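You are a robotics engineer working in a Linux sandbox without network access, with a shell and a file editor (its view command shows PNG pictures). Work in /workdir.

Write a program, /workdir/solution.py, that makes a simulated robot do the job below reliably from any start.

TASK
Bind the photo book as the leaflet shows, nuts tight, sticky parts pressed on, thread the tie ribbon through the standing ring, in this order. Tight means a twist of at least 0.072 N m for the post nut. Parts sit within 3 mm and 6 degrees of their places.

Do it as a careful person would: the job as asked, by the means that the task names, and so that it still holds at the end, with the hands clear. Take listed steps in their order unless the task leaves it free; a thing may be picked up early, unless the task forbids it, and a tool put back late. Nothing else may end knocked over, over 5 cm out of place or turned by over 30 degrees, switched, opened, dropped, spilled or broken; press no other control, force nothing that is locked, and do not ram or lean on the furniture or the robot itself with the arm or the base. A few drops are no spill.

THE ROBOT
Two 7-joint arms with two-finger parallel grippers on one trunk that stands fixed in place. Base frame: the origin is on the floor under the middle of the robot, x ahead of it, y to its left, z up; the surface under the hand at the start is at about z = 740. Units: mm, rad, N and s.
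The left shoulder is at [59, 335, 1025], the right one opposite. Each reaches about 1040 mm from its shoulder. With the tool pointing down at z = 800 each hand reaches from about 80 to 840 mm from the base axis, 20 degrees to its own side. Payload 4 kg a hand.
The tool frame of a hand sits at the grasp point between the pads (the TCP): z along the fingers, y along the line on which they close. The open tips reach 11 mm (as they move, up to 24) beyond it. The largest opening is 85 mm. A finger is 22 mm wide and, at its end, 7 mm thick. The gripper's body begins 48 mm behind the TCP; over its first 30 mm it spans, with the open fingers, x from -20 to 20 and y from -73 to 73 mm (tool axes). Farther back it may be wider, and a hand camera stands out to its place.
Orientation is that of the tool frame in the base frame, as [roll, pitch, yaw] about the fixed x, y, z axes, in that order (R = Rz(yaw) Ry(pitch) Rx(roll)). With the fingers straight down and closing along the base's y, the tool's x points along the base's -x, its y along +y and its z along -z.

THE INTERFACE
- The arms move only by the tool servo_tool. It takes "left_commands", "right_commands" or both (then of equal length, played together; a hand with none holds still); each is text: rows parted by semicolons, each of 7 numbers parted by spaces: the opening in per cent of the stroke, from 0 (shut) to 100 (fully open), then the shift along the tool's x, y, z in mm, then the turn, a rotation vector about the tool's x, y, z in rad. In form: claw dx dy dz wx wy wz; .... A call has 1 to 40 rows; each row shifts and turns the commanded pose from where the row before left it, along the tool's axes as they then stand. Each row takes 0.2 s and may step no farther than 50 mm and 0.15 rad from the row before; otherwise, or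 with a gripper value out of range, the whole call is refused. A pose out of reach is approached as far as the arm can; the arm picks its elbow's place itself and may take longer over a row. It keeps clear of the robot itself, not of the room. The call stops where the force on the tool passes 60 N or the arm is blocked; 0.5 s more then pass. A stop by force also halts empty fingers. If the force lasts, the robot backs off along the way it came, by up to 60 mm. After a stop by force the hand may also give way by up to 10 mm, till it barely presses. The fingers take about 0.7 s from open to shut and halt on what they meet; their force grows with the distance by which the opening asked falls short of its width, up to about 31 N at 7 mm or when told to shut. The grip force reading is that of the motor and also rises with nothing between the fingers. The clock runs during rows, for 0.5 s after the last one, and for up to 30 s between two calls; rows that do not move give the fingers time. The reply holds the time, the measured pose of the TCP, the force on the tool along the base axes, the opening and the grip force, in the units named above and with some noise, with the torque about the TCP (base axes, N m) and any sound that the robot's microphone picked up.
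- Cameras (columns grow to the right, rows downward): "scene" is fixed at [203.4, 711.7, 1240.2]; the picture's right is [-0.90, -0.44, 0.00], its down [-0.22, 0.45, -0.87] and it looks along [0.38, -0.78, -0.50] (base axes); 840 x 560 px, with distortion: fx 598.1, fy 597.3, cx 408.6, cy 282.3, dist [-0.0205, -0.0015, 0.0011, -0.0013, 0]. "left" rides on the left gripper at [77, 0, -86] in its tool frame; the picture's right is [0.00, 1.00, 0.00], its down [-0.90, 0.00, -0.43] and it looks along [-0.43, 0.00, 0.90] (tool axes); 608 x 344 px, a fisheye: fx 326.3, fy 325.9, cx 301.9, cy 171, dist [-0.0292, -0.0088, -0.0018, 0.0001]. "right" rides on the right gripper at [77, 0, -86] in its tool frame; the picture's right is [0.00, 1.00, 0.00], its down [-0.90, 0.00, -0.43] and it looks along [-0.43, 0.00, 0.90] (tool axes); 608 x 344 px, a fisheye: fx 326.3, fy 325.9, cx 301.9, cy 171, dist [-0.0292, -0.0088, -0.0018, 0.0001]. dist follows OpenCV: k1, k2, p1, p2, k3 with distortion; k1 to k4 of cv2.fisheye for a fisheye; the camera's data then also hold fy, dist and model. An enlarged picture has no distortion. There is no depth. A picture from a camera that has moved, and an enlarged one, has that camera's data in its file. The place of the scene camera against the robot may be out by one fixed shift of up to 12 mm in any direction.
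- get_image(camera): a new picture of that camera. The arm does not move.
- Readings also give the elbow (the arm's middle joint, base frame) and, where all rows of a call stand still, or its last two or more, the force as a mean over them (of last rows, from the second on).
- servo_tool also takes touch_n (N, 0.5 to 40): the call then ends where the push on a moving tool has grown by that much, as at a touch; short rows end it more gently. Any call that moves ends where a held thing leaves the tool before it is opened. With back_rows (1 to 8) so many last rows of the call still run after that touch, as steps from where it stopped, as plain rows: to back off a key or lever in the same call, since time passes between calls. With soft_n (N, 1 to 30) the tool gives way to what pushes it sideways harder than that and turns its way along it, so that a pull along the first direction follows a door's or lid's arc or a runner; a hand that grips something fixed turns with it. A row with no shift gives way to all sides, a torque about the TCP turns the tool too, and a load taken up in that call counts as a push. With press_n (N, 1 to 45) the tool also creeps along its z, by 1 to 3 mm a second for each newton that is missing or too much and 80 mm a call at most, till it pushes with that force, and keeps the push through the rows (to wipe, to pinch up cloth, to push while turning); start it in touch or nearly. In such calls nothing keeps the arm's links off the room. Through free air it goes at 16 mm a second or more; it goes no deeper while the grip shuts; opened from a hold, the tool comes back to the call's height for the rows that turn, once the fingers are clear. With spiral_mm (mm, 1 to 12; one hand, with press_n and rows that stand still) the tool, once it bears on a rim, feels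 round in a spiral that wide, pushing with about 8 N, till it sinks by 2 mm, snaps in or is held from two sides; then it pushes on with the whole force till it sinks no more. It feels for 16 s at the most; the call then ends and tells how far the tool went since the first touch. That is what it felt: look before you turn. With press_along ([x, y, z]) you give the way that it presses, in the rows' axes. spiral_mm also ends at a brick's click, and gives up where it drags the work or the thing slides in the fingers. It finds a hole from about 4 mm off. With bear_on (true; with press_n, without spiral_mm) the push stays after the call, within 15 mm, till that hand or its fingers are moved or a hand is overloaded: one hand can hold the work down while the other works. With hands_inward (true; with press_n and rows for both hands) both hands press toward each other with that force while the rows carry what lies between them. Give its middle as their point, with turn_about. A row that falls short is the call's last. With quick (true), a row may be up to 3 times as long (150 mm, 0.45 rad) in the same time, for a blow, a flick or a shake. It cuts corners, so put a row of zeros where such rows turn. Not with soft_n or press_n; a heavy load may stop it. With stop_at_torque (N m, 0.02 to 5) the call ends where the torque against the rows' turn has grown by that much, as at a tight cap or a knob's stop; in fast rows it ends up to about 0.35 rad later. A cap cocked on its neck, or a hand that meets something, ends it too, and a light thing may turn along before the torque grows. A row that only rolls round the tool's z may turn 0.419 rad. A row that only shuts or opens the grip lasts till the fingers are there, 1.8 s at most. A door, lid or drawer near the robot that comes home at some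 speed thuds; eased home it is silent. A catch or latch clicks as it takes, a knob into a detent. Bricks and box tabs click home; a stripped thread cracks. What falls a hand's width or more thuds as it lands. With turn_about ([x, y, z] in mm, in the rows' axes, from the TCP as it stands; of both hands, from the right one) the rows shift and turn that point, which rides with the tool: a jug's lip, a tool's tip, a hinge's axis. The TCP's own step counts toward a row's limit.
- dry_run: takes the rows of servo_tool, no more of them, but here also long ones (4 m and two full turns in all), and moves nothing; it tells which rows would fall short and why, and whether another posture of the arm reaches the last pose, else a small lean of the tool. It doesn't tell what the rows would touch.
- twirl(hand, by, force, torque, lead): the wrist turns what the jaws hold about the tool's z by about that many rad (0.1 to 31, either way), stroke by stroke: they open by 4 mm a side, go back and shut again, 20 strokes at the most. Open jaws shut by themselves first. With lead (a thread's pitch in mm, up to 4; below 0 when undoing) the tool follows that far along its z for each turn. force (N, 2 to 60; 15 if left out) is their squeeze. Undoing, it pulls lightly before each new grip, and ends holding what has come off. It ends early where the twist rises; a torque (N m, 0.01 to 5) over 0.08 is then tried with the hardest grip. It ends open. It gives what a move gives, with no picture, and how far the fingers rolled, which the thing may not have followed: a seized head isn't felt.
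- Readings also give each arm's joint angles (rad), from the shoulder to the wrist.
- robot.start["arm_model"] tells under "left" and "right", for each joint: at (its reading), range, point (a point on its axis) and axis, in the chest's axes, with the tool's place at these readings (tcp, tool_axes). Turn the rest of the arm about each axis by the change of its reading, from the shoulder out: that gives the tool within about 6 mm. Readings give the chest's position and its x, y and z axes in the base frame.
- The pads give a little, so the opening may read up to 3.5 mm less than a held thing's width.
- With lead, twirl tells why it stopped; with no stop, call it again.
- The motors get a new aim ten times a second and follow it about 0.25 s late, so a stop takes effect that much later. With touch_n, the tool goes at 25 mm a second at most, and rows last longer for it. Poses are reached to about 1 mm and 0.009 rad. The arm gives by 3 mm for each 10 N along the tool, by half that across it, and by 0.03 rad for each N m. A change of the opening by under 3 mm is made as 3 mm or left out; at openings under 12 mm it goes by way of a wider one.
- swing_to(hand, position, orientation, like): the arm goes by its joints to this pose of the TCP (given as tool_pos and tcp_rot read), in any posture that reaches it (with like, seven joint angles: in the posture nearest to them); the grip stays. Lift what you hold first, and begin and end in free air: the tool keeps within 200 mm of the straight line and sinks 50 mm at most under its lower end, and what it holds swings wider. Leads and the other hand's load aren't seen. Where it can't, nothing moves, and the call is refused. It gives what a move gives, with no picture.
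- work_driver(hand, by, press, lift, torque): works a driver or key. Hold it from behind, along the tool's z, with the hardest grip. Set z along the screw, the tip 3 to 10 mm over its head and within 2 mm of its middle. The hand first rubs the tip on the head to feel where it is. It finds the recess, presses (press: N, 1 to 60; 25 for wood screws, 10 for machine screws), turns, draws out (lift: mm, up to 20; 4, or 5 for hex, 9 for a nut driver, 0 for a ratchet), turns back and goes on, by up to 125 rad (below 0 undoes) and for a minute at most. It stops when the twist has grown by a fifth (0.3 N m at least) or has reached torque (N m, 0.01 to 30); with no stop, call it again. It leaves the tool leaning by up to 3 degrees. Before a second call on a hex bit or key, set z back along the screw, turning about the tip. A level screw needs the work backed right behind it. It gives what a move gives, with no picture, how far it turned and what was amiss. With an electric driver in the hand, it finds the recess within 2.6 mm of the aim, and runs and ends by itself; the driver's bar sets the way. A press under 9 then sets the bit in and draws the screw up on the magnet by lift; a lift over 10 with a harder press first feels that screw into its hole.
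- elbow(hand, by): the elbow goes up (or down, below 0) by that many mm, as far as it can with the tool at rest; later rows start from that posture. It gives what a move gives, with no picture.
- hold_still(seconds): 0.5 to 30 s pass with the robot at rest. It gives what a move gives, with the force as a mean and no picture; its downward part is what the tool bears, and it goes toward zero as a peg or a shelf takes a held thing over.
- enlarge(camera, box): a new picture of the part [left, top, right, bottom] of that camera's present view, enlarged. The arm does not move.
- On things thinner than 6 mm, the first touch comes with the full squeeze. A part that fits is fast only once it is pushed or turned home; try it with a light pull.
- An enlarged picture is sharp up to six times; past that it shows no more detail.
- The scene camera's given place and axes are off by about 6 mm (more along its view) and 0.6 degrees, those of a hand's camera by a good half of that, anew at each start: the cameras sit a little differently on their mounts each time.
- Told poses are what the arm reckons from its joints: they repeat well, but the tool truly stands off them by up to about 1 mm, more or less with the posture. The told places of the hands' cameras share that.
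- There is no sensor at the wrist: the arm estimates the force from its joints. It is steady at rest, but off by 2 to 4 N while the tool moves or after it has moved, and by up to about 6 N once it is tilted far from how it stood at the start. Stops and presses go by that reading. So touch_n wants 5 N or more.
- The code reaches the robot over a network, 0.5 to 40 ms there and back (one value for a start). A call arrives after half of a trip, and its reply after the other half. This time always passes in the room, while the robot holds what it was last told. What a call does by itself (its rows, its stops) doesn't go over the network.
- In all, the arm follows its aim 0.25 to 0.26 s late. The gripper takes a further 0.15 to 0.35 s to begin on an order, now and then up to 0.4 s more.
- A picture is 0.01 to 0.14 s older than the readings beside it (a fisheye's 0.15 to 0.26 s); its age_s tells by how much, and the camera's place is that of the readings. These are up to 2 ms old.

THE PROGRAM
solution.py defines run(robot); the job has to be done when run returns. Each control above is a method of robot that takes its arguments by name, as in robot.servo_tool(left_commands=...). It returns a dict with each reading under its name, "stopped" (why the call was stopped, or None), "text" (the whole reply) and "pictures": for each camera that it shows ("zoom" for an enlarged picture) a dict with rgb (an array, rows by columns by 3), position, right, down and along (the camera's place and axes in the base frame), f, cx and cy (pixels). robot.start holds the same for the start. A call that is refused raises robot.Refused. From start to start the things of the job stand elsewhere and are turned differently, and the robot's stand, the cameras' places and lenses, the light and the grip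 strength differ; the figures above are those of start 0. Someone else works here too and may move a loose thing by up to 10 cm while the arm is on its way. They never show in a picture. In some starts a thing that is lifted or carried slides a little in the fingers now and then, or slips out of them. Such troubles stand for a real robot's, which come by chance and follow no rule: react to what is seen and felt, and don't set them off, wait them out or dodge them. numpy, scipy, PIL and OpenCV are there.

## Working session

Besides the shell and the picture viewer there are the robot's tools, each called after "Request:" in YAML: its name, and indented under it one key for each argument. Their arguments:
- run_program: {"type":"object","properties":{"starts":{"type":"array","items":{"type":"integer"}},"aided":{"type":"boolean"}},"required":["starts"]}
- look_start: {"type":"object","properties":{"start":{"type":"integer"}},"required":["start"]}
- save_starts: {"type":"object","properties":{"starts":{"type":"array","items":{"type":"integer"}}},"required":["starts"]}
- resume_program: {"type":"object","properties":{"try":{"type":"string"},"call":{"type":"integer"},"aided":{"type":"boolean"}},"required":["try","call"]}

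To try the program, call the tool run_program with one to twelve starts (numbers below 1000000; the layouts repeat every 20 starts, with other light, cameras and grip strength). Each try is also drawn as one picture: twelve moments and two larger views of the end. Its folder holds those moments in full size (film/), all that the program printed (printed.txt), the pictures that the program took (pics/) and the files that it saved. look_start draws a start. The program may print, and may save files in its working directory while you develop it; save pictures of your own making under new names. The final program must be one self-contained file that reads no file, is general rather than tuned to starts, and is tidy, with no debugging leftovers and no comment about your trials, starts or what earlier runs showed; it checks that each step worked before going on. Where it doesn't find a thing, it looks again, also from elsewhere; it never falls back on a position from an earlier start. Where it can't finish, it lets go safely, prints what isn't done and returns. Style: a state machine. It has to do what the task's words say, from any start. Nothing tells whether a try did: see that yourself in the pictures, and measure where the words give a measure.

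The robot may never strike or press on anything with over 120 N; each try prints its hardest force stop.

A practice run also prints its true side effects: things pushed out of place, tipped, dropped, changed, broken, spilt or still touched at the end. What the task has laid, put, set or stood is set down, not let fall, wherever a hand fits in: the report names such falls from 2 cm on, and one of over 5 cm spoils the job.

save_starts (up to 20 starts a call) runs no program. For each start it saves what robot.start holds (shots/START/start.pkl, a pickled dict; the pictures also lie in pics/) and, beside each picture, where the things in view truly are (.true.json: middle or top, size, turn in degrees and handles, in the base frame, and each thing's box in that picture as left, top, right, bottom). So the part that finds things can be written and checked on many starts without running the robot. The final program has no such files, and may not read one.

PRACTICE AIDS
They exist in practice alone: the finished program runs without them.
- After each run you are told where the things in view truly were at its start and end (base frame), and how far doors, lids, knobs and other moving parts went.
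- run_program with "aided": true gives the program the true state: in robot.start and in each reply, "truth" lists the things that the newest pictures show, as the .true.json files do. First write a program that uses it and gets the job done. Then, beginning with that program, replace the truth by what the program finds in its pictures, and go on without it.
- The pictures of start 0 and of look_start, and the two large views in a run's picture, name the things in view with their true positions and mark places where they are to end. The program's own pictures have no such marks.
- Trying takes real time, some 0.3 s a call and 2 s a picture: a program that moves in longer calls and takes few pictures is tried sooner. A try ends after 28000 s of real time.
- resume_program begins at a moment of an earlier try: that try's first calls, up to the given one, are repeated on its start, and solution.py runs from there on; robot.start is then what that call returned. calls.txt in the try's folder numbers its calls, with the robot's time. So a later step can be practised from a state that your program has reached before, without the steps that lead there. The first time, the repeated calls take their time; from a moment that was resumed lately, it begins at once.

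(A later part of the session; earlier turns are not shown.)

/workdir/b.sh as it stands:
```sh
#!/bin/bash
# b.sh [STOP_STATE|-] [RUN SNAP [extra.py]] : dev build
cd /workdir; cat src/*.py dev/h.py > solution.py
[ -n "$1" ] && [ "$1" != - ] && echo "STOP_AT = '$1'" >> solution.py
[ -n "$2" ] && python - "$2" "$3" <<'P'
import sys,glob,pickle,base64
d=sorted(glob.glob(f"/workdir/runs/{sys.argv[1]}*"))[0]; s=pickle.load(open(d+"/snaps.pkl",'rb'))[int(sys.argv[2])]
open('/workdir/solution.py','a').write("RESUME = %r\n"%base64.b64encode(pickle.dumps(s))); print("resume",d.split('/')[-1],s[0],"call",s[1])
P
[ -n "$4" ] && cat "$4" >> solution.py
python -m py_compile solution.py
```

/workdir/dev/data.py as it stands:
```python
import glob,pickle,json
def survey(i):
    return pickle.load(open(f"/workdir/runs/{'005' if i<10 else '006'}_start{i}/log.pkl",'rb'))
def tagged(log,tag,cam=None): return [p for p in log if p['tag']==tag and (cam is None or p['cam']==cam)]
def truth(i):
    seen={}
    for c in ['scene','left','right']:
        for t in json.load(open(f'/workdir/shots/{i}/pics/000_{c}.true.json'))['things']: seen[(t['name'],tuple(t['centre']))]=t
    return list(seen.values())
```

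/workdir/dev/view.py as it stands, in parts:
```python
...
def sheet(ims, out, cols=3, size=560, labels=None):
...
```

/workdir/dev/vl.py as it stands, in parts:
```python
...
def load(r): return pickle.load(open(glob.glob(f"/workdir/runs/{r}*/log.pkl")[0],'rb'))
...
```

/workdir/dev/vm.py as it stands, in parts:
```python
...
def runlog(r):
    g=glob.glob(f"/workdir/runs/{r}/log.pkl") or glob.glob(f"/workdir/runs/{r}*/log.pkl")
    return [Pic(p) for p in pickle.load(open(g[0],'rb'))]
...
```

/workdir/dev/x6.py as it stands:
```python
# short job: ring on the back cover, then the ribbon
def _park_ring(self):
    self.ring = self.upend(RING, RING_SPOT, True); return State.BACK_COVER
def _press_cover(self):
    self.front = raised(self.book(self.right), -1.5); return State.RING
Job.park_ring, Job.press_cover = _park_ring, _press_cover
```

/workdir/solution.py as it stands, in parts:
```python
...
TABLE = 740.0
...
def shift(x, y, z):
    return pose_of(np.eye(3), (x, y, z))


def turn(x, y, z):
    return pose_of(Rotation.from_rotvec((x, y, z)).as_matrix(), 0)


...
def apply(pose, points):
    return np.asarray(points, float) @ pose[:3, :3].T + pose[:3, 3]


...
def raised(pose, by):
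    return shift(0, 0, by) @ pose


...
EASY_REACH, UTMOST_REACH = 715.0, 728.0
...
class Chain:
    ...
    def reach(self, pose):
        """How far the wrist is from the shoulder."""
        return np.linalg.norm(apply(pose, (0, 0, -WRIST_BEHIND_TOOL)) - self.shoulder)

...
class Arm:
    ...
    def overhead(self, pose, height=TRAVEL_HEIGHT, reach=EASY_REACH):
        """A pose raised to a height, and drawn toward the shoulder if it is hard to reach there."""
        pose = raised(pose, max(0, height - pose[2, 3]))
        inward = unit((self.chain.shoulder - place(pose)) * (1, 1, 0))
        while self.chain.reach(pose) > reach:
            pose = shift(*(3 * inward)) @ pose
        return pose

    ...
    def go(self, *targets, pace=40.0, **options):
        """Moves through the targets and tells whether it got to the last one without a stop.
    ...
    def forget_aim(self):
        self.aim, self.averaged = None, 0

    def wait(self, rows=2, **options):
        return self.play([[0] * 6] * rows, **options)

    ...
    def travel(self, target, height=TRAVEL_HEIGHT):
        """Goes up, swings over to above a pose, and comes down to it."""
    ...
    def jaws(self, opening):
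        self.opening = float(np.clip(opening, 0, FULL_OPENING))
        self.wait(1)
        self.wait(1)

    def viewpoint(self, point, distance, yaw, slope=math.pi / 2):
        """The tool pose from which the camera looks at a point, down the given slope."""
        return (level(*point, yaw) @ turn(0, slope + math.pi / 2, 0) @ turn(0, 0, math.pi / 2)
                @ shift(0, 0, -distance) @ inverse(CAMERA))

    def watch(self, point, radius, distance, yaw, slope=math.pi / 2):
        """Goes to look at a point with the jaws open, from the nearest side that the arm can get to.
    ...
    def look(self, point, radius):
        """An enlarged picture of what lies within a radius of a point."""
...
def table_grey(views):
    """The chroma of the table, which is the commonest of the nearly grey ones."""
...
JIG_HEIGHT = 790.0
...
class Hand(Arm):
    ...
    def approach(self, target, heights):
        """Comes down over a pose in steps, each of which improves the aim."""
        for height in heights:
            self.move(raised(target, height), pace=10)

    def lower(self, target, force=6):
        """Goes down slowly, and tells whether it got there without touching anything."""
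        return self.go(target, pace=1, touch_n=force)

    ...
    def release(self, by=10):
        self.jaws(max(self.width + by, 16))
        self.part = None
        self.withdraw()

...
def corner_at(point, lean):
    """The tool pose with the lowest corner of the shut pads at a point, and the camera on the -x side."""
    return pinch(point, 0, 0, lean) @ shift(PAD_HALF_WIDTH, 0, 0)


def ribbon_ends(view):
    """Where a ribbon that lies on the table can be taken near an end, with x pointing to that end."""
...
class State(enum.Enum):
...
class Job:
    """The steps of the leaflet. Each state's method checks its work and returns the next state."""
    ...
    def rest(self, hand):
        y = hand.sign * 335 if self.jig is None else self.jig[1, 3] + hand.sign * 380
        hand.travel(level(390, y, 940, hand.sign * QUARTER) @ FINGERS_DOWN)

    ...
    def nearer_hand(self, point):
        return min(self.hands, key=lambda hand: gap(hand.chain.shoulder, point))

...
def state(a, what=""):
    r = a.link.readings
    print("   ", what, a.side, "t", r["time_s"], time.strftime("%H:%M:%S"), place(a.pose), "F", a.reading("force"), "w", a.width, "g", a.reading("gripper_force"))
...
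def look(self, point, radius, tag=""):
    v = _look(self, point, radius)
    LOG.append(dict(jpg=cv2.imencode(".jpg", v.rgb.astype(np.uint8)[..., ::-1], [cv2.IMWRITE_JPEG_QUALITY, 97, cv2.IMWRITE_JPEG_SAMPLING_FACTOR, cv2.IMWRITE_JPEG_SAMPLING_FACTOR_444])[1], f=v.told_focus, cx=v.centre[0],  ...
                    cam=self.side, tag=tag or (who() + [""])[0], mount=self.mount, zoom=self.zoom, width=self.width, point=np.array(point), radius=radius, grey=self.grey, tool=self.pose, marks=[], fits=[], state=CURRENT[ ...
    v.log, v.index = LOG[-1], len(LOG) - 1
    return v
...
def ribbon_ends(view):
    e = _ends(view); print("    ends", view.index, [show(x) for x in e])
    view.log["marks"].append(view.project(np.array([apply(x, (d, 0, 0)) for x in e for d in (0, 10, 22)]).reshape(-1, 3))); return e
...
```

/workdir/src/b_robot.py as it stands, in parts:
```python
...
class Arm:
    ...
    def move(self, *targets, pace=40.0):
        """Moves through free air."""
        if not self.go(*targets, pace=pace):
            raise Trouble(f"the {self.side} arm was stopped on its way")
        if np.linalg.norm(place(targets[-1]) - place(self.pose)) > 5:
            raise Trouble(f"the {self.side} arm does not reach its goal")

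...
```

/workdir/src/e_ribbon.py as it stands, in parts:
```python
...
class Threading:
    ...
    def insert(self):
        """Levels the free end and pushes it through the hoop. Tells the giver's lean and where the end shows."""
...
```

View /workdir/tmp/a.png

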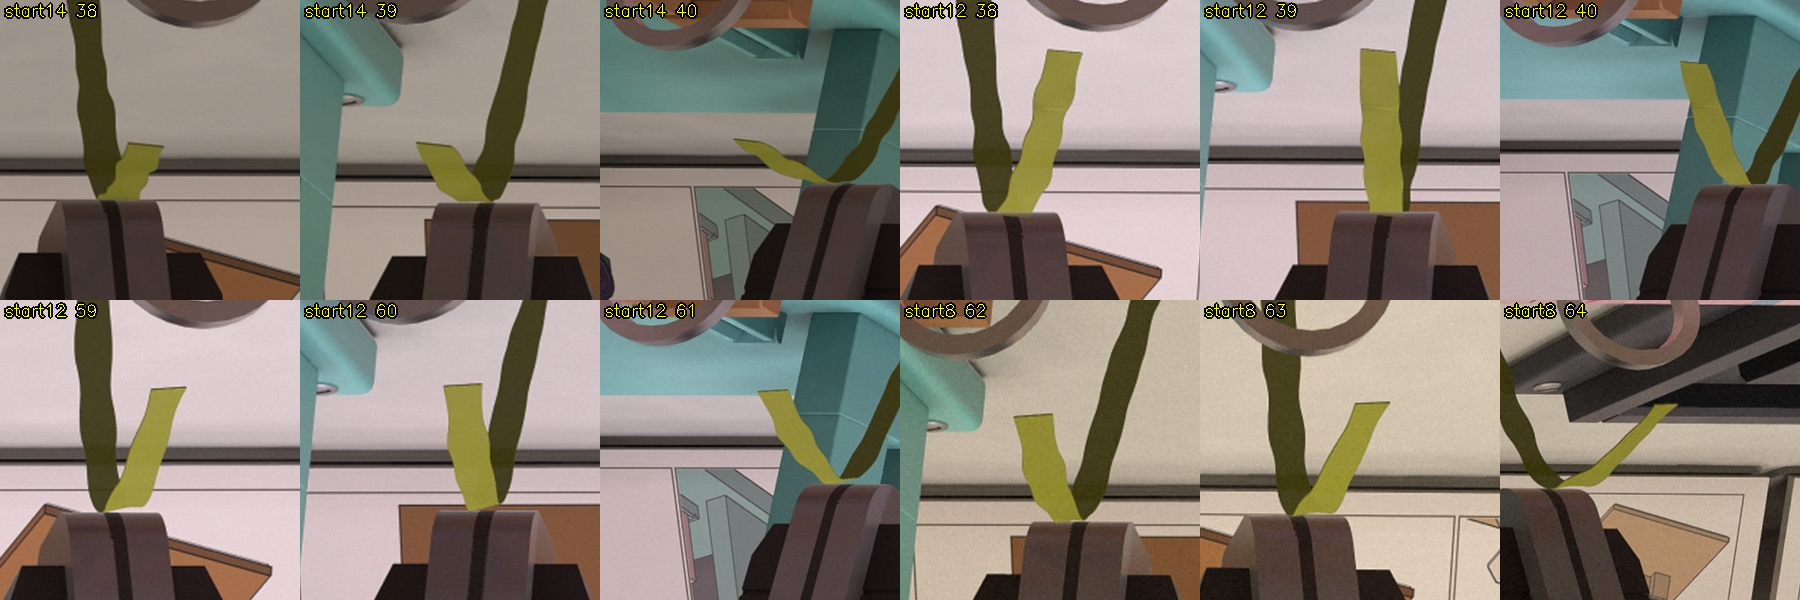

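```bash
cd /workdir
python - <<'E'
import glob,json,re
for s in range(20):
    f=glob.glob(f'shots/{s}/pics/*scene.true.json')
    if not f: continue
    d=json.load(open(f[0]))
    d=d if isinstance(d,list) else d.get('things',d)
    sp=[t for t in d if 'spacer' in json.dumps(t)]
    print(s, sp[0].get('middle') if sp else None, end=' | ')
E
cat > dev/x7.py <<'E'
# pinch experiment
def _cal(self):
    import random
    giver = self.nearer_hand(apply(self.jig, (34, 0, 0))); other = self.left if giver is self.right else self.right
    self.rest(other)
    P = apply(self.jig, (0, 135, TABLE - JIG_HEIGHT))
    giver.grey = table_grey([giver.watch(P, 100, 250, giver.sign * math.pi)]); other.grey = self.left.grey if other is self.left else giver.grey
    trials = [(18, 8), (18, 22), (10, 8), (10, 22), (4, 8), (4, 22), (14, 15), (22, 30)]
    random.Random(int(self.jig[0, 3] * 100)).shuffle(trials)
    parked = False
    for n, (lean, force) in enumerate(trials):
        try:
            view = giver.watch(P, 100, 250, giver.sign * math.pi)
            ends = sorted((e for e in ribbon_ends(view) if e[0, 0] < -0.7), key=lambda e: e[1, 3])
            if not ends: print("no ends"); break
            end = ends[n % len(ends)]
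            target = end @ corner_at((0, 0, 0), math.radians(lean))
            if giver.chain.reach(target) > UTMOST_REACH: print("reach", lean); continue
            giver.opening = 15
            giver.travel(raised(target, 20), 860); giver.approach(target, (10, 6, 4))
            giver.lower(raised(target, -8), 5); state(giver, "touch")
            giver.wait(4, press_n=force); state(giver, "pressed")
            giver.opening = 0
            giver.wait(8, press_n=force); state(giver, "shut"); giver.forget_aim()
            giver.go(raised(target, 25), pace=5)
            up = shift(12, 0, 65) @ target
            up = giver.overhead(up, 0, UTMOST_REACH)
            giver.go(up, pace=10)
            tip = apply(up, (-11, 0, 24))
            if not parked:
                other.opening = 0; other.travel(other.viewpoint(tip, 260, -other.sign * math.radians(50), math.radians(35))); parked = True
            other.wait(); other.look(tip - (0, 0, 12), 30, f"L{lean} F{force} a")
            giver.go(*[up @ shift(-11, 0, 24) @ turn(0, a, 0) @ shift(11, 0, -24) for a in (0.08, 0, 0.08, 0)], pace=5)
            giver.wait(40); giver.wait(30)
            other.look(tip - (0, 0, 12), 30, f"L{lean} F{force} b")
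            giver.go(shift(-6, 0, 22) @ target, shift(-3, 0, 2) @ target, pace=8); giver.release(16)
        except Trouble as t:
            print("TROUBLE", t); giver.jaws(16); giver.go(raised(giver.pose, 30))
    return State.DONE
Job.calibrate = _cal
E
./b.sh - "" "" dev/x7.py; tail -3 solution.py
```

```text
0 None | 1 None | 2 None | 3 None | 4 None | 5 None | 6 None | 7 None | 8 None | 9 None | 10 None | 11 None | 12 None | 13 None | 14 None | 15 None | 16 None | 17 None | 18 None | 19 None |             print("TROUBLE", t); giver.jaws(16); giver.go(raised(giver.pose, 30))
    return State.DONE
Job.calibrate = _cal
```

```bash
cd /workdir && cat dev/lib.py | head -40; ls; python - <<'E'
exec(open('/workdir/dev/lib.py').read())
for s in range(20):
    try:
        t=truth(s); sp=[x for x in t if 'spacer' in str(x)]
        print(s, str(sp[0])[:90])
    except Exception as e: print(s,e)
E
```

```text
import sys,os,pickle,glob,time; sys.path.insert(0,'/workdir/dev')
for f in sorted(glob.glob('/workdir/src/*.py')): exec(compile(open(f).read(),f,'exec'))
from data import *; from view import sheet
np.set_printoptions(precision=2,suppress=True,linewidth=200)
def draw(view,items,scale=1):
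    im=np.ascontiguousarray(np.clip(view.rgb,0,255).astype(np.uint8))
    if scale!=1: im=cv2.resize(im,None,fx=scale,fy=scale,interpolation=cv2.INTER_CUBIC)
    for pts,col in items:
        for u in view.project(np.array(pts).reshape(-1,3)):
            if np.all(np.abs(u)<5000): cv2.circle(im,tuple(int(round(x*8)) for x in (u+0.5)*scale-0.5),8,col,-1,cv2.LINE_AA,3)
    return im
def ortho(v,plane,half,step,grid=10):
    im=v.sample(grid_on(plane,half,step)); im=np.ascontiguousarray(im.transpose(1,0,2)[::-1].clip(0,255).astype(np.uint8))
    if grid:
        for k in np.arange(-(half//grid)*grid,half,grid):
            for l in np.arange(-(half//grid)*grid,half,grid):
                cv2.drawMarker(im,(int(round((k+half)/step)),im.shape[0]-1-int(round((l+half)/step))),(0,0,255) if k or l else (0,255,0),cv2.MARKER_CROSS,7)
    return im
class FakeLink:
    def __init__(s,i=5): s.readings=pickle.load(open(f'/workdir/shots/{i}/start.pkl','rb'))
_FL=FakeLink()
def arms(i):
    M=pickle.load(open('/workdir/tmp/mounts.pkl','rb')); out={}
    for h in ('left','right'):
        a=Arm(_FL,h); a.mount,a.zoom=M[i,h]; out[h]=a
    return out
def views(i,tag,h):
    a=arms(i)[h]; T={t['name']:t for t in truth(i)}
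    C=np.array(T['blue photo page']['centre'])+[0,65,0] if h=='left' else np.array(T['heart sticker']['centre'])+[83,-20,0]
    a.grey=table_grey([View(p,a,C,190) for p in tagged(survey(i),'cal',h)]); return [View(p,a,C,190) for p in tagged(survey(i),tag,h)]
from vm import runlog
def lv(p):
    a=Arm(_FL,p['cam']); a.mount,a.zoom=p['mount'],p['zoom']; a.grey=p.get('grey',a.grey); v=View(p,a,p['point'],p.get('radius',50)); v.width=p['width']; v.tool=p.get('tool'); return v
def show(p): return "%s rpy %s" % (place(p), np.degrees(Rotation.from_matrix(p[:3, :3]).as_euler("xyz")))
__pycache__
b.sh
dev
mk.sh
mr.sh
pics
runs
shots
solution.py
src
src_bak_043
start0
tmp
0 {'name': 'spacer strip', 'centre': [514.0, -208.0, 755.0], 'size': [20.0, 58.0, 3.0], 'yaw
1 {'name': 'spacer strip', 'centre': [515.0, -214.0, 755.0], 'size': [20.0, 58.0, 3.0], 'yaw
2 {'name': 'spacer strip', 'centre': [683.0, -191.0, 755.0], 'size': [20.0, 58.0, 3.0], 'yaw
3 {'name': 'spacer strip', 'centre': [585.0, -104.0, 755.0], 'size': [20.0, 58.0, 3.0], 'yaw
4 {'name': 'spacer strip', 'centre': [568.0, -221.0, 755.0], 'size': [20.0, 58.0, 3.0], 'yaw
5 {'name': 'spacer strip', 'centre': [635.0, -254.0, 755.0], 'size': [20.0, 58.0, 3.0], 'yaw
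6 {'name': 'spacer strip', 'centre': [532.0, -197.0, 755.0], 'size': [20.0, 58.0, 3.0], 'yaw
7 {'name': 'spacer strip', 'centre': [582.0, -259.0, 755.0], 'size': [20.0, 58.0, 3.0], 'yaw
8 {'name': 'spacer strip', 'centre': [685.0, -104.0, 755.0], 'size': [20.0, 58.0, 3.0], 'yaw
9 {'name': 'spacer strip', 'centre': [562.0, -191.0, 755.0], 'size': [20.0, 58.0, 3.0], 'yaw
10 {'name': 'spacer strip', 'centre': [570.0, -99.0, 755.0], 'size': [20.0, 58.0, 3.0], 'yaw'
11 {'name': 'spacer strip', 'centre': [635.0, -254.0, 755.0], 'size': [20.0, 58.0, 3.0], 'yaw
12 {'name': 'spacer strip', 'centre': [473.0, -190.0, 755.0], 'size': [20.0, 58.0, 3.0], 'yaw
13 {'name': 'spacer strip', 'centre': [535.0, -104.0, 755.0], 'size': [20.0, 58.0, 3.0], 'yaw
14 {'name': 'spacer strip', 'centre': [481.0, -272.0, 755.0], 'size': [20.0, 58.0, 3.0], 'yaw
15 {'name': 'spacer strip', 'centre': [635.0, -154.0, 755.0], 'size': [20.0, 58.0, 3.0], 'yaw
16 {'name': 'spacer strip', 'centre': [561.0, -119.0, 755.0], 'size': [20.0, 58.0, 3.0], 'yaw
17 {'name': 'spacer strip', 'centre': [673.0, -148.0, 755.0], 'size': [20.0, 58.0, 3.0], 'yaw
18 {'name': 'spacer strip', 'centre': [635.0, -254.0, 755.0], 'size': [20.0, 58.0, 3.0], 'yaw
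19 {'name': 'spacer strip', 'centre': [535.0, -204.0, 755.0], 'size': [20.0, 58.0, 3.0], 'yaw
```

Request:
run_program:
  starts: [1,12,19,6,13,14]

```text
start 1: the program ran to its end; ended at 161 s after 79 calls; force stops 0; side effects: none; picture: runs/047_start1/film.png
truly, at the start (base frame, mm): green cover tag middle [436.0, -399.0, 755.0], turned -89.0 degrees; back cover middle [389.0, -205.0, 774.0], turned -174.0 degrees; blue photo page middle [470.0, 166.0, 756.0], turned -91.0 degrees; spacer strip middle [515.0, -214.0, 755.0], turned -89.0 degrees; yellow photo page middle [550.0, 298.0, 756.0], turned -88.0 degrees; spacer strip middle [516.0, -262.0, 755.0], turned -89.0 degrees; purple photo page middle [387.0, 164.0, 756.0], turned -87.0 degrees; spacer strip middle [517.0, -310.0, 755.0], turned -89.0 degrees; orange photo page middle [553.0, 168.0, 756.0], turned -90.0 degrees; spacer strip middle [518.0, -358.0, 755.0], turned -89.0 degrees; teal photo page middle [384.0, 294.0, 756.0], turned -88.0 degrees; spacer strip middle [519.0, -406.0, 755.0], turned -89.0 degrees; front cover middle [467.0, 296.0, 755.0], turned -89.0 degrees; white cover tag middle [349.0, -229.0, 755.0], turned -89.0 degrees; heart sticker middle [352.0, -306.0, 756.0], turned -89.0 degrees; standing ring middle [468.0, -274.0, 759.0], turned 125.0 degrees
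truly, at the end (base frame, mm): green cover tag middle [436.0, -399.0, 755.0], turned -89.0 degrees; back cover middle [389.0, -205.0, 774.0], turned -174.0 degrees; blue photo page middle [470.0, 166.0, 756.0], turned -91.0 degrees; spacer strip middle [515.0, -214.0, 755.0], turned -89.0 degrees; yellow photo page middle [550.0, 298.0, 756.0], turned -88.0 degrees; spacer strip middle [516.0, -262.0, 755.0], turned -89.0 degrees; purple photo page middle [387.0, 164.0, 756.0], turned -87.0 degrees; spacer strip middle [517.0, -310.0, 755.0], turned -89.0 degrees; orange photo page middle [553.0, 168.0, 756.0], turned -90.0 degrees; spacer strip middle [518.0, -358.0, 755.0], turned -89.0 degrees; teal photo page middle [384.0, 294.0, 756.0], turned -88.0 degrees; spacer strip middle [519.0, -406.0, 755.0], turned -89.0 degrees; front cover middle [467.0, 296.0, 755.0], turned -89.0 degrees; white cover tag middle [349.0, -229.0, 755.0], turned -89.0 degrees; heart sticker middle [352.0, -306.0, 756.0], turned -89.0 degrees; standing ring middle [468.0, -274.0, 759.0], turned 125.0 degrees

start 12: the program ran to its end; ended at 141 s after 74 calls; force stops 0; side effects: none; picture: runs/047_start12/film.png
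truly, at the start (base frame, mm): green cover tag middle [398.0, -376.0, 755.0], turned -87.0 degrees; back cover middle [391.0, -221.0, 773.0], turned -87.0 degrees; blue photo page middle [400.0, 190.0, 756.0], turned -90.0 degrees; spacer strip middle [473.0, -190.0, 755.0], turned -87.0 degrees; yellow photo page middle [478.0, 323.0, 756.0], turned -87.0 degrees; spacer strip middle [475.0, -238.0, 755.0], turned -87.0 degrees; purple photo page middle [318.0, 187.0, 756.0], turned -86.0 degrees; spacer strip middle [477.0, -285.0, 755.0], turned -87.0 degrees; orange photo page middle [483.0, 193.0, 756.0], turned -89.0 degrees; spacer strip middle [479.0, -333.0, 755.0], turned -87.0 degrees; teal photo page middle [313.0, 317.0, 756.0], turned -87.0 degrees; spacer strip middle [481.0, -381.0, 755.0], turned -87.0 degrees; front cover middle [396.0, 320.0, 755.0], turned -88.0 degrees; white cover tag middle [308.0, -208.0, 755.0], turned -87.0 degrees; heart sticker middle [312.0, -285.0, 756.0], turned -87.0 degrees; standing ring middle [350.0, -398.0, 756.0], turned -14.0 degrees
truly, at the end (base frame, mm): green cover tag middle [398.0, -376.0, 755.0], turned -87.0 degrees; back cover middle [391.0, -221.0, 773.0], turned -87.0 degrees; blue photo page middle [400.0, 190.0, 756.0], turned -90.0 degrees; spacer strip middle [473.0, -190.0, 755.0], turned -87.0 degrees; yellow photo page middle [478.0, 323.0, 756.0], turned -87.0 degrees; spacer strip middle [475.0, -238.0, 755.0], turned -87.0 degrees; purple photo page middle [318.0, 187.0, 756.0], turned -86.0 degrees; spacer strip middle [477.0, -285.0, 755.0], turned -87.0 degrees; orange photo page middle [483.0, 193.0, 756.0], turned -89.0 degrees; spacer strip middle [479.0, -333.0, 755.0],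 turned -87.0 degrees; teal photo page middle [313.0, 317.0, 756.0], turned -87.0 degrees; spacer strip middle [481.0, -381.0, 755.0], turned -87.0 degrees; front cover middle [396.0, 320.0, 755.0], turned -88.0 degrees; white cover tag middle [308.0, -208.0, 755.0], turned -87.0 degrees; heart sticker middle [312.0, -285.0, 756.0], turned -87.0 degrees; standing ring middle [350.0, -398.0, 756.0], turned -14.0 degrees

start 19: the program ran to its end; ended at 149 s after 76 calls; force stops 0; side effects: none; picture: runs/047_start19/film.png
truly, at the start (base frame, mm): green cover tag middle [452.0, -387.0, 755.0], turned -90.0 degrees; back cover middle [423.0, -228.0, 774.0], turned 69.0 degrees; blue photo page middle [473.0, 193.0, 756.0], turned -88.0 degrees; spacer strip middle [535.0, -204.0, 755.0], turned -90.0 degrees; yellow photo page middle [547.0, 329.0, 756.0], turned -85.0 degrees; spacer strip middle [535.0, -252.0, 755.0], turned -90.0 degrees; purple photo page middle [390.0, 187.0, 756.0], turned -84.0 degrees; spacer strip middle [535.0, -300.0, 755.0], turned -90.0 degrees; orange photo page middle [556.0, 199.0, 756.0], turned -87.0 degrees; spacer strip middle [535.0, -348.0, 755.0], turned -90.0 degrees; teal photo page middle [381.0, 317.0, 756.0], turned -85.0 degrees; spacer strip middle [535.0, -396.0, 755.0], turned -90.0 degrees; front cover middle [464.0, 323.0, 755.0], turned -86.0 degrees; white cover tag middle [369.0, -215.0, 755.0], turned -90.0 degrees; heart sticker middle [370.0, -292.0, 756.0], turned -90.0 degrees; standing ring middle [336.0, -274.0, 755.0], turned -56.0 degrees
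truly, at the end (base frame, mm): green cover tag middle [452.0, -387.0, 755.0], turned -90.0 degrees; back cover middle [423.0, -228.0, 774.0], turned 69.0 degrees; blue photo page middle [473.0, 193.0, 756.0], turned -88.0 degrees; spacer strip middle [535.0, -204.0, 755.0], turned -90.0 degrees; yellow photo page middle [547.0, 329.0, 756.0], turned -85.0 degrees; spacer strip middle [535.0, -252.0, 755.0], turned -90.0 degrees; purple photo page middle [390.0, 187.0, 756.0], turned -84.0 degrees; spacer strip middle [535.0, -300.0, 755.0], turned -90.0 degrees; orange photo page middle [556.0, 199.0, 756.0], turned -87.0 degrees; spacer strip middle [535.0, -348.0, 755.0], turned -90.0 degrees; teal photo page middle [381.0, 317.0, 756.0], turned -85.0 degrees; spacer strip middle [535.0, -396.0, 755.0], turned -90.0 degrees; front cover middle [464.0, 323.0, 755.0], turned -86.0 degrees; white cover tag middle [369.0, -215.0, 755.0], turned -90.0 degrees; heart sticker middle [370.0, -292.0, 756.0], turned -90.0 degrees; standing ring middle [336.0, -274.0, 755.0], turned -56.0 degrees

start 6: the program ran to its end; ended at 148 s after 76 calls; force stops 0; side effects: none; picture: runs/047_start6/film.png
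truly, at the start (base frame, mm): green cover tag middle [450.0, -381.0, 758.0], turned -90.0 degrees; back cover middle [485.0, -424.0, 770.0], turned 116.0 degrees; blue photo page middle [454.0, 181.0, 756.0], turned -89.0 degrees; spacer strip middle [532.0, -197.0, 755.0], turned -90.0 degrees; yellow photo page middle [529.0, 316.0, 756.0], turned -86.0 degrees; spacer strip middle [532.0, -245.0, 755.0], turned -90.0 degrees; purple photo page middle [371.0, 176.0, 756.0], turned -85.0 degrees; spacer strip middle [533.0, -293.0, 755.0], turned -90.0 degrees; orange photo page middle [537.0, 186.0, 756.0], turned -88.0 degrees; spacer strip middle [533.0, -341.0, 755.0], turned -90.0 degrees; teal photo page middle [364.0, 306.0, 756.0], turned -86.0 degrees; spacer strip middle [535.0, -389.0, 755.0], turned -90.0 degrees; front cover middle [446.0, 311.0, 755.0], turned -87.0 degrees; white cover tag middle [366.0, -209.0, 755.0], turned -90.0 degrees; heart sticker middle [367.0, -286.0, 756.0], turned -90.0 degrees; standing ring middle [371.0, -179.0, 766.0], turned 105.0 degrees
truly, at the end (base frame, mm): green cover tag middle [450.0, -381.0, 758.0], turned -90.0 degrees; back cover middle [485.0, -424.0, 770.0], turned 116.0 degrees; blue photo page middle [454.0, 181.0, 756.0], turned -89.0 degrees; spacer strip middle [532.0, -197.0, 755.0], turned -90.0 degrees; yellow photo page middle [529.0, 316.0, 756.0], turned -86.0 degrees; spacer strip middle [532.0, -245.0, 755.0], turned -90.0 degrees; purple photo page middle [371.0, 176.0, 756.0], turned -85.0 degrees; spacer strip middle [533.0, -293.0, 755.0], turned -90.0 degrees; orange photo page middle [537.0, 186.0, 756.0], turned -88.0 degrees; spacer strip middle [533.0, -341.0, 755.0],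 turned -90.0 degrees; teal photo page middle [364.0, 306.0, 756.0], turned -86.0 degrees; spacer strip middle [535.0, -389.0, 755.0], turned -90.0 degrees; front cover middle [446.0, 311.0, 755.0], turned -87.0 degrees; white cover tag middle [366.0, -209.0, 755.0], turned -90.0 degrees; heart sticker middle [367.0, -286.0, 756.0], turned -90.0 degrees; standing ring middle [371.0, -179.0, 766.0], turned 105.0 degrees

start 13: the program ran to its end; ended at 351 s after 178 calls; force stops 0; side effects: none; picture: runs/047_start13/film.png
truly, at the start (base frame, mm): green cover tag middle [452.0, -287.0, 755.0], turned -90.0 degrees; back cover middle [394.0, -121.0, 774.0], turned 132.0 degrees; blue photo page middle [453.0, 238.0, 756.0], turned -95.0 degrees; spacer strip middle [535.0, -104.0, 755.0], turned -90.0 degrees; yellow photo page middle [544.0, 363.0, 756.0], turned -92.0 degrees; spacer strip middle [535.0, -152.0, 755.0], turned -90.0 degrees; purple photo page middle [371.0, 243.0, 756.0], turned -91.0 degrees; spacer strip middle [535.0, -200.0, 755.0], turned -90.0 degrees; orange photo page middle [536.0, 234.0, 756.0], turned -94.0 degrees; spacer strip middle [535.0, -248.0, 755.0], turned -90.0 degrees; teal photo page middle [378.0, 373.0, 756.0], turned -92.0 degrees; spacer strip middle [535.0, -296.0, 755.0], turned -90.0 degrees; front cover middle [461.0, 368.0, 755.0], turned -93.0 degrees; white cover tag middle [369.0, -115.0, 755.0], turned -90.0 degrees; heart sticker middle [370.0, -192.0, 756.0], turned -90.0 degrees; standing ring middle [405.0, -306.0, 756.0], turned 36.0 degrees
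truly, at the end (base frame, mm): green cover tag middle [452.0, -287.0, 755.0], turned -90.0 degrees; back cover middle [394.0, -121.0, 774.0], turned 132.0 degrees; blue photo page middle [453.0, 238.0, 756.0], turned -95.0 degrees; spacer strip middle [535.0, -104.0, 755.0], turned -90.0 degrees; yellow photo page middle [544.0, 363.0, 756.0], turned -92.0 degrees; spacer strip middle [535.0, -152.0, 755.0], turned -90.0 degrees; purple photo page middle [371.0, 243.0, 756.0], turned -91.0 degrees; spacer strip middle [535.0, -200.0, 755.0], turned -90.0 degrees; orange photo page middle [536.0, 234.0, 756.0], turned -94.0 degrees; spacer strip middle [535.0, -248.0, 755.0], turned -90.0 degrees; teal photo page middle [378.0, 373.0, 756.0], turned -92.0 degrees; spacer strip middle [535.0, -296.0, 755.0], turned -90.0 degrees; front cover middle [461.0, 368.0, 755.0], turned -93.0 degrees; white cover tag middle [369.0, -115.0, 755.0], turned -90.0 degrees; heart sticker middle [370.0, -192.0, 756.0], turned -90.0 degrees; standing ring middle [405.0, -306.0, 756.0], turned 36.0 degrees

start 14: the program ran to its end; ended at 146 s after 76 calls; force stops 0; side effects: none; picture: runs/047_start14/film.png
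truly, at the start (base frame, mm): green cover tag middle [398.0, -454.0, 755.0], turned -90.0 degrees; back cover middle [306.0, -280.0, 775.0], turned -62.0 degrees; blue photo page middle [393.0, 141.0, 756.0], turned -95.0 degrees; spacer strip middle [481.0, -272.0, 755.0], turned -90.0 degrees; yellow photo page middle [482.0, 266.0, 756.0], turned -92.0 degrees; spacer strip middle [481.0, -320.0, 755.0], turned -90.0 degrees; purple photo page middle [310.0, 145.0, 756.0], turned -91.0 degrees; spacer strip middle [481.0, -368.0, 755.0], turned -90.0 degrees; orange photo page middle [476.0, 137.0, 756.0], turned -94.0 degrees; spacer strip middle [481.0, -416.0, 755.0], turned -90.0 degrees; teal photo page middle [317.0, 275.0, 756.0], turned -92.0 degrees; spacer strip middle [481.0, -464.0, 755.0], turned -90.0 degrees; front cover middle [399.0, 271.0, 755.0], turned -93.0 degrees; white cover tag middle [315.0, -282.0, 755.0], turned -90.0 degrees; heart sticker middle [316.0, -359.0, 756.0], turned -90.0 degrees; standing ring middle [391.0, -271.0, 761.0], turned -160.0 degrees
truly, at the end (base frame, mm): green cover tag middle [398.0, -454.0, 755.0], turned -90.0 degrees; back cover middle [306.0, -280.0, 775.0], turned -62.0 degrees; blue photo page middle [393.0, 141.0, 756.0], turned -95.0 degrees; spacer strip middle [481.0, -272.0, 755.0], turned -90.0 degrees; yellow photo page middle [482.0, 266.0, 756.0], turned -92.0 degrees; spacer strip middle [481.0, -320.0, 755.0], turned -90.0 degrees; purple photo page middle [310.0, 145.0, 756.0], turned -91.0 degrees; spacer strip middle [481.0, -368.0, 755.0], turned -90.0 degrees; orange photo page middle [476.0, 137.0, 756.0], turned -94.0 degrees; spacer strip middle [481.0, -416.0, 755.0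], turned -90.0 degrees; teal photo page middle [317.0, 275.0, 756.0], turned -92.0 degrees; spacer strip middle [481.0, -464.0, 755.0], turned -90.0 degrees; front cover middle [399.0, 271.0, 755.0], turned -93.0 degrees; white cover tag middle [315.0, -282.0, 755.0], turned -90.0 degrees; heart sticker middle [316.0, -359.0, 756.0], turned -90.0 degrees; standing ring middle [391.0, -271.0, 761.0], turned -160.0 degrees
```

```bash
cd /workdir; grep -vE "jaws|fit|body" runs/047_start1/out.txt | cut -c1-150 | head -30; grep -hE "TROUBLE|no ends|reach|Error" runs/047*/out.txt | cut -c1-150; python - <<'E'
import sys,glob; sys.path.insert(0,'dev')
from vm import runlog
from view import sheet
ims=[];lab=[]
T={}
for d in sorted(glob.glob('runs/047*')):
    L=runlog(d[5:])
    for i,p in enumerate(L):
        if p['tag'].endswith(' b'): T.setdefault(p['tag'],[]).append((d[14:],i,p['rgb']))
for t in sorted(T,key=lambda t:(int(t.split()[0][1:]),int(t.split()[1][1:]))):
    for s,i,im in T[t]: ims.append(im); lab.append(f"{t[:-2]} s{s} {i}")
sheet(ims,'tmp/a.png',10,190,lab)
E
```

```text
== 0 FIND_JIG call 0 t 0.0 pic 0 laid 0 fail 0 17:01:56
== 1 CALIBRATE call 6 t 20.7 pic 1 laid 0 fail 0 17:02:09
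    ends 2 ['[655.  -58.7 740. ] rpy [  0.   0. 180.]', '[665.4 -27.1 740. ] rpy [  0.    0.  179.9]']
    STOP play/go/lower touch [661.8, -58.6, 765.8] [0.0, -0.5, 1.4]
    touch right t 44.2 17:02:23 [661.8 -58.6 765.8] F [0.0, -0.5, 1.4] w 14.8 g 0.2
    pressed right t 45.5 17:02:24 [661.9 -58.3 765.7] F [-11.0, -4.6, 20.6] w 15.6 g 1.8
    shut right t 48.7 17:02:28 [666.  -58.4 765.5] F [-7.3, -6.0, 22.2] w 0.0 g 28.6
TROUBLE the right arm does not reach its goal
TROUBLE the right arm does not reach its goal
TROUBLE the right arm does not reach its goal
TROUBLE the right arm does not reach its goal
TROUBLE the right arm does not reach its goal
    ends 5 ['[665.3 -27.  740. ] rpy [  0.    0.  179.8]', '[648.  -58.7 740. ] rpy [   0.     0.  -179.1]']
TROUBLE the right arm does not reach its goal
TROUBLE the right arm does not reach its goal
END DONE
TROUBLE the right arm does not reach its goal
TROUBLE the right arm does not reach its goal
TROUBLE the right arm does not reach its goal
TROUBLE the right arm does not reach its goal
TROUBLE the right arm does not reach its goal
TROUBLE the right arm does not reach its goal
TROUBLE the right arm does not reach its goal
TROUBLE the right arm does not reach its goal
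TROUBLE the right arm does not reach its goal
TROUBLE the right arm does not reach its goal
TROUBLE the right arm does not reach its goal
TROUBLE the right arm does not reach its goal
TROUBLE the right arm does not reach its goal
TROUBLE the right arm does not reach its goal
    SHORT play/go/move/travel left hand out of reach, approached as far as the arm can: row 2 (row 2: the arm would meet the other arm; short by 19.0 
TROUBLE the left arm does not reach its goal
    SHORT play/go/move/travel left hand out of reach, approached as far as the arm can: row 3 (row 3: the arm would meet the other arm; short by 13.0 
TROUBLE the left arm does not reach its goal
TROUBLE the right arm does not reach its goal
TROUBLE the right arm does not reach its goal
TROUBLE the right arm does not reach its goal
TROUBLE the right arm does not reach its goal
TROUBLE the right arm does not reach its goal
TROUBLE the right arm does not reach its goal
TROUBLE the right arm does not reach its goal
TROUBLE the right arm does not reach its goal
TROUBLE the right arm does not reach its goal
TROUBLE the right arm does not reach its goal
TROUBLE the right arm does not reach its goal
TROUBLE the right arm does not reach its goal
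TROUBLE the right arm does not reach its goal
TROUBLE the right arm does not reach its goal
TROUBLE the right arm does not reach its goal
TROUBLE the right arm does not reach its goal
TROUBLE the right arm does not reach its goal
TROUBLE the right arm does not reach its goal
TROUBLE the right arm does not reach its goal
TROUBLE the right arm does not reach its goal
TROUBLE the right arm does not reach its goal
```

View /workdir/tmp/a.png

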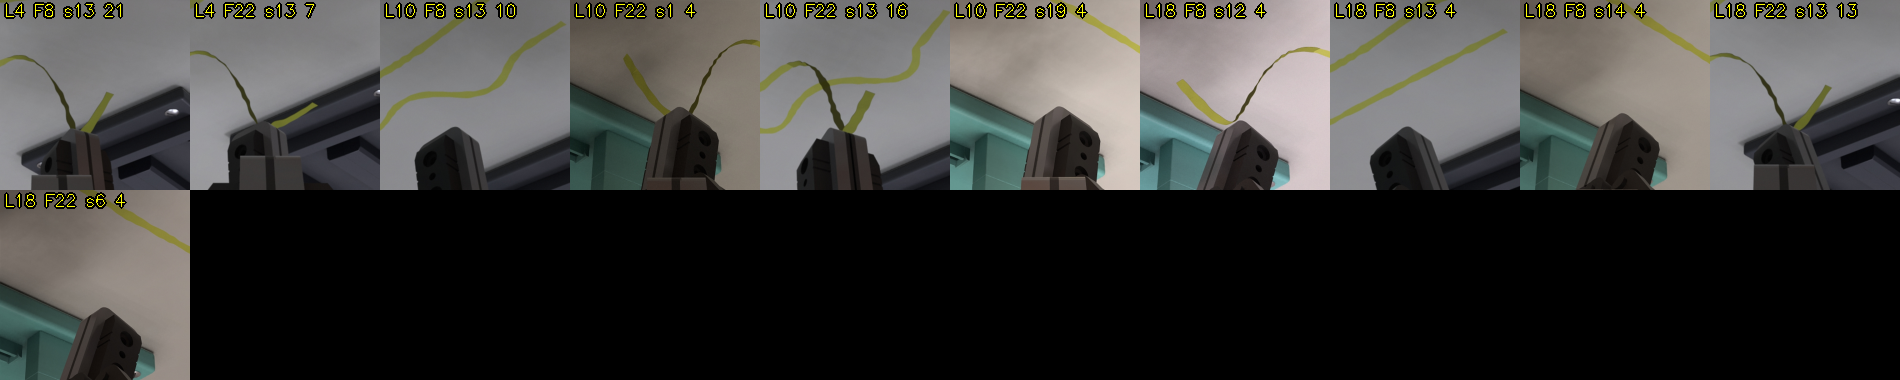

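```bash
cd /workdir && cat > dev/x7.py <<'E'
# pinch experiment
def _cal(self):
    import random
    giver = self.nearer_hand(apply(self.jig, (34, 0, 0))); other = self.left if giver is self.right else self.right
    self.rest(other)
    P = apply(self.jig, (0, 115, TABLE - JIG_HEIGHT))
    giver.grey = table_grey([giver.watch(P, 100, 250, giver.sign * math.pi)]); other.grey = giver.grey
    trials = [(0, 8), (0, 15), (3, 8), (3, 15), (6, 8), (6, 15), (10, 8), (10, 15), (15, 5), (15, 15)]
    random.Random(int(self.jig[0, 3] * 100)).shuffle(trials)
    eye = corner_at(P + (0, 0, 70), 0.1)
    giver.travel(eye)
    other.opening = 0; other.travel(other.viewpoint(P + (0, 0, 65), 330, -other.sign * math.radians(55), math.radians(30)))
    for n, (lean, force) in enumerate(trials):
        try:
            giver.opening = 85; giver.move(eye); giver.jaws(85)
            view = giver.look(P, 65)
            ends = sorted((e for e in ribbon_ends(view) if e[0, 0] < -0.7), key=lambda e: e[1, 3])
            if not ends: print("no ends"); break
            end = ends[n % len(ends)]
            target = end @ corner_at((0, 0, 0), math.radians(lean))
            if giver.chain.reach(target) > UTMOST_REACH: print("reach", lean); continue
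            giver.opening = 15
            giver.move(raised(target, 20)); giver.approach(target, (10, 6, 4))
            giver.lower(raised(target, -8), 5); state(giver, "touch")
            giver.wait(4, press_n=force); state(giver, "pressed")
            giver.opening = 0
            giver.wait(8, press_n=force); state(giver, "shut"); giver.forget_aim()
            giver.go(raised(target, 25), pace=5)
            up = giver.overhead(shift(25, 0, 55) @ target, 0, UTMOST_REACH)
            giver.go(up, pace=10)
            tip = apply(up, (-11, 0, 24))
            other.look(tip - (0, 0, 12), 30, f"L{lean} F{force} a")
            giver.go(*[up @ shift(-11, 0, 24) @ turn(0, a, 0) @ shift(11, 0, -24) for a in (0.08, 0, 0.08, 0)], pace=5)
            giver.wait(40); giver.wait(30)
            other.look(tip - (0, 0, 12), 30, f"L{lean} F{force} b")
            giver.go(shift(2, 0, 25) @ target, shift(-2, 0, 2) @ target, pace=8); giver.release(16)
        except Trouble as t:
            print("TROUBLE", t); giver.jaws(16); giver.go(raised(giver.pose, 30))
    return State.DONE
Job.calibrate = _cal
E
./b.sh - "" "" dev/x7.py
cat > dev/pv.py <<'E'
import sys,glob; sys.path.insert(0,'/workdir/dev')
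from vm import runlog
from view import sheet
ims=[];lab=[];T={}
for d in sorted(glob.glob(f'/workdir/runs/{sys.argv[1]}*')):
    L=runlog(d.split('/')[-1])
    for i,p in enumerate(L):
        if p['tag'].endswith(' '+sys.argv[2]): T.setdefault(p['tag'],[]).append((d.split('start')[-1],i,p['rgb']))
for t in sorted(T,key=lambda t:(t[0],int(t.split()[0][1:]),int(t.split()[1][1:]))):
    for s,i,im in T[t]: ims.append(im); lab.append(f"{t[:-2]} s{s} {i}")
sheet(ims,'/workdir/tmp/a.png',int(sys.argv[3]),int(sys.argv[4]),lab)
E
```

```text
(no output)
```

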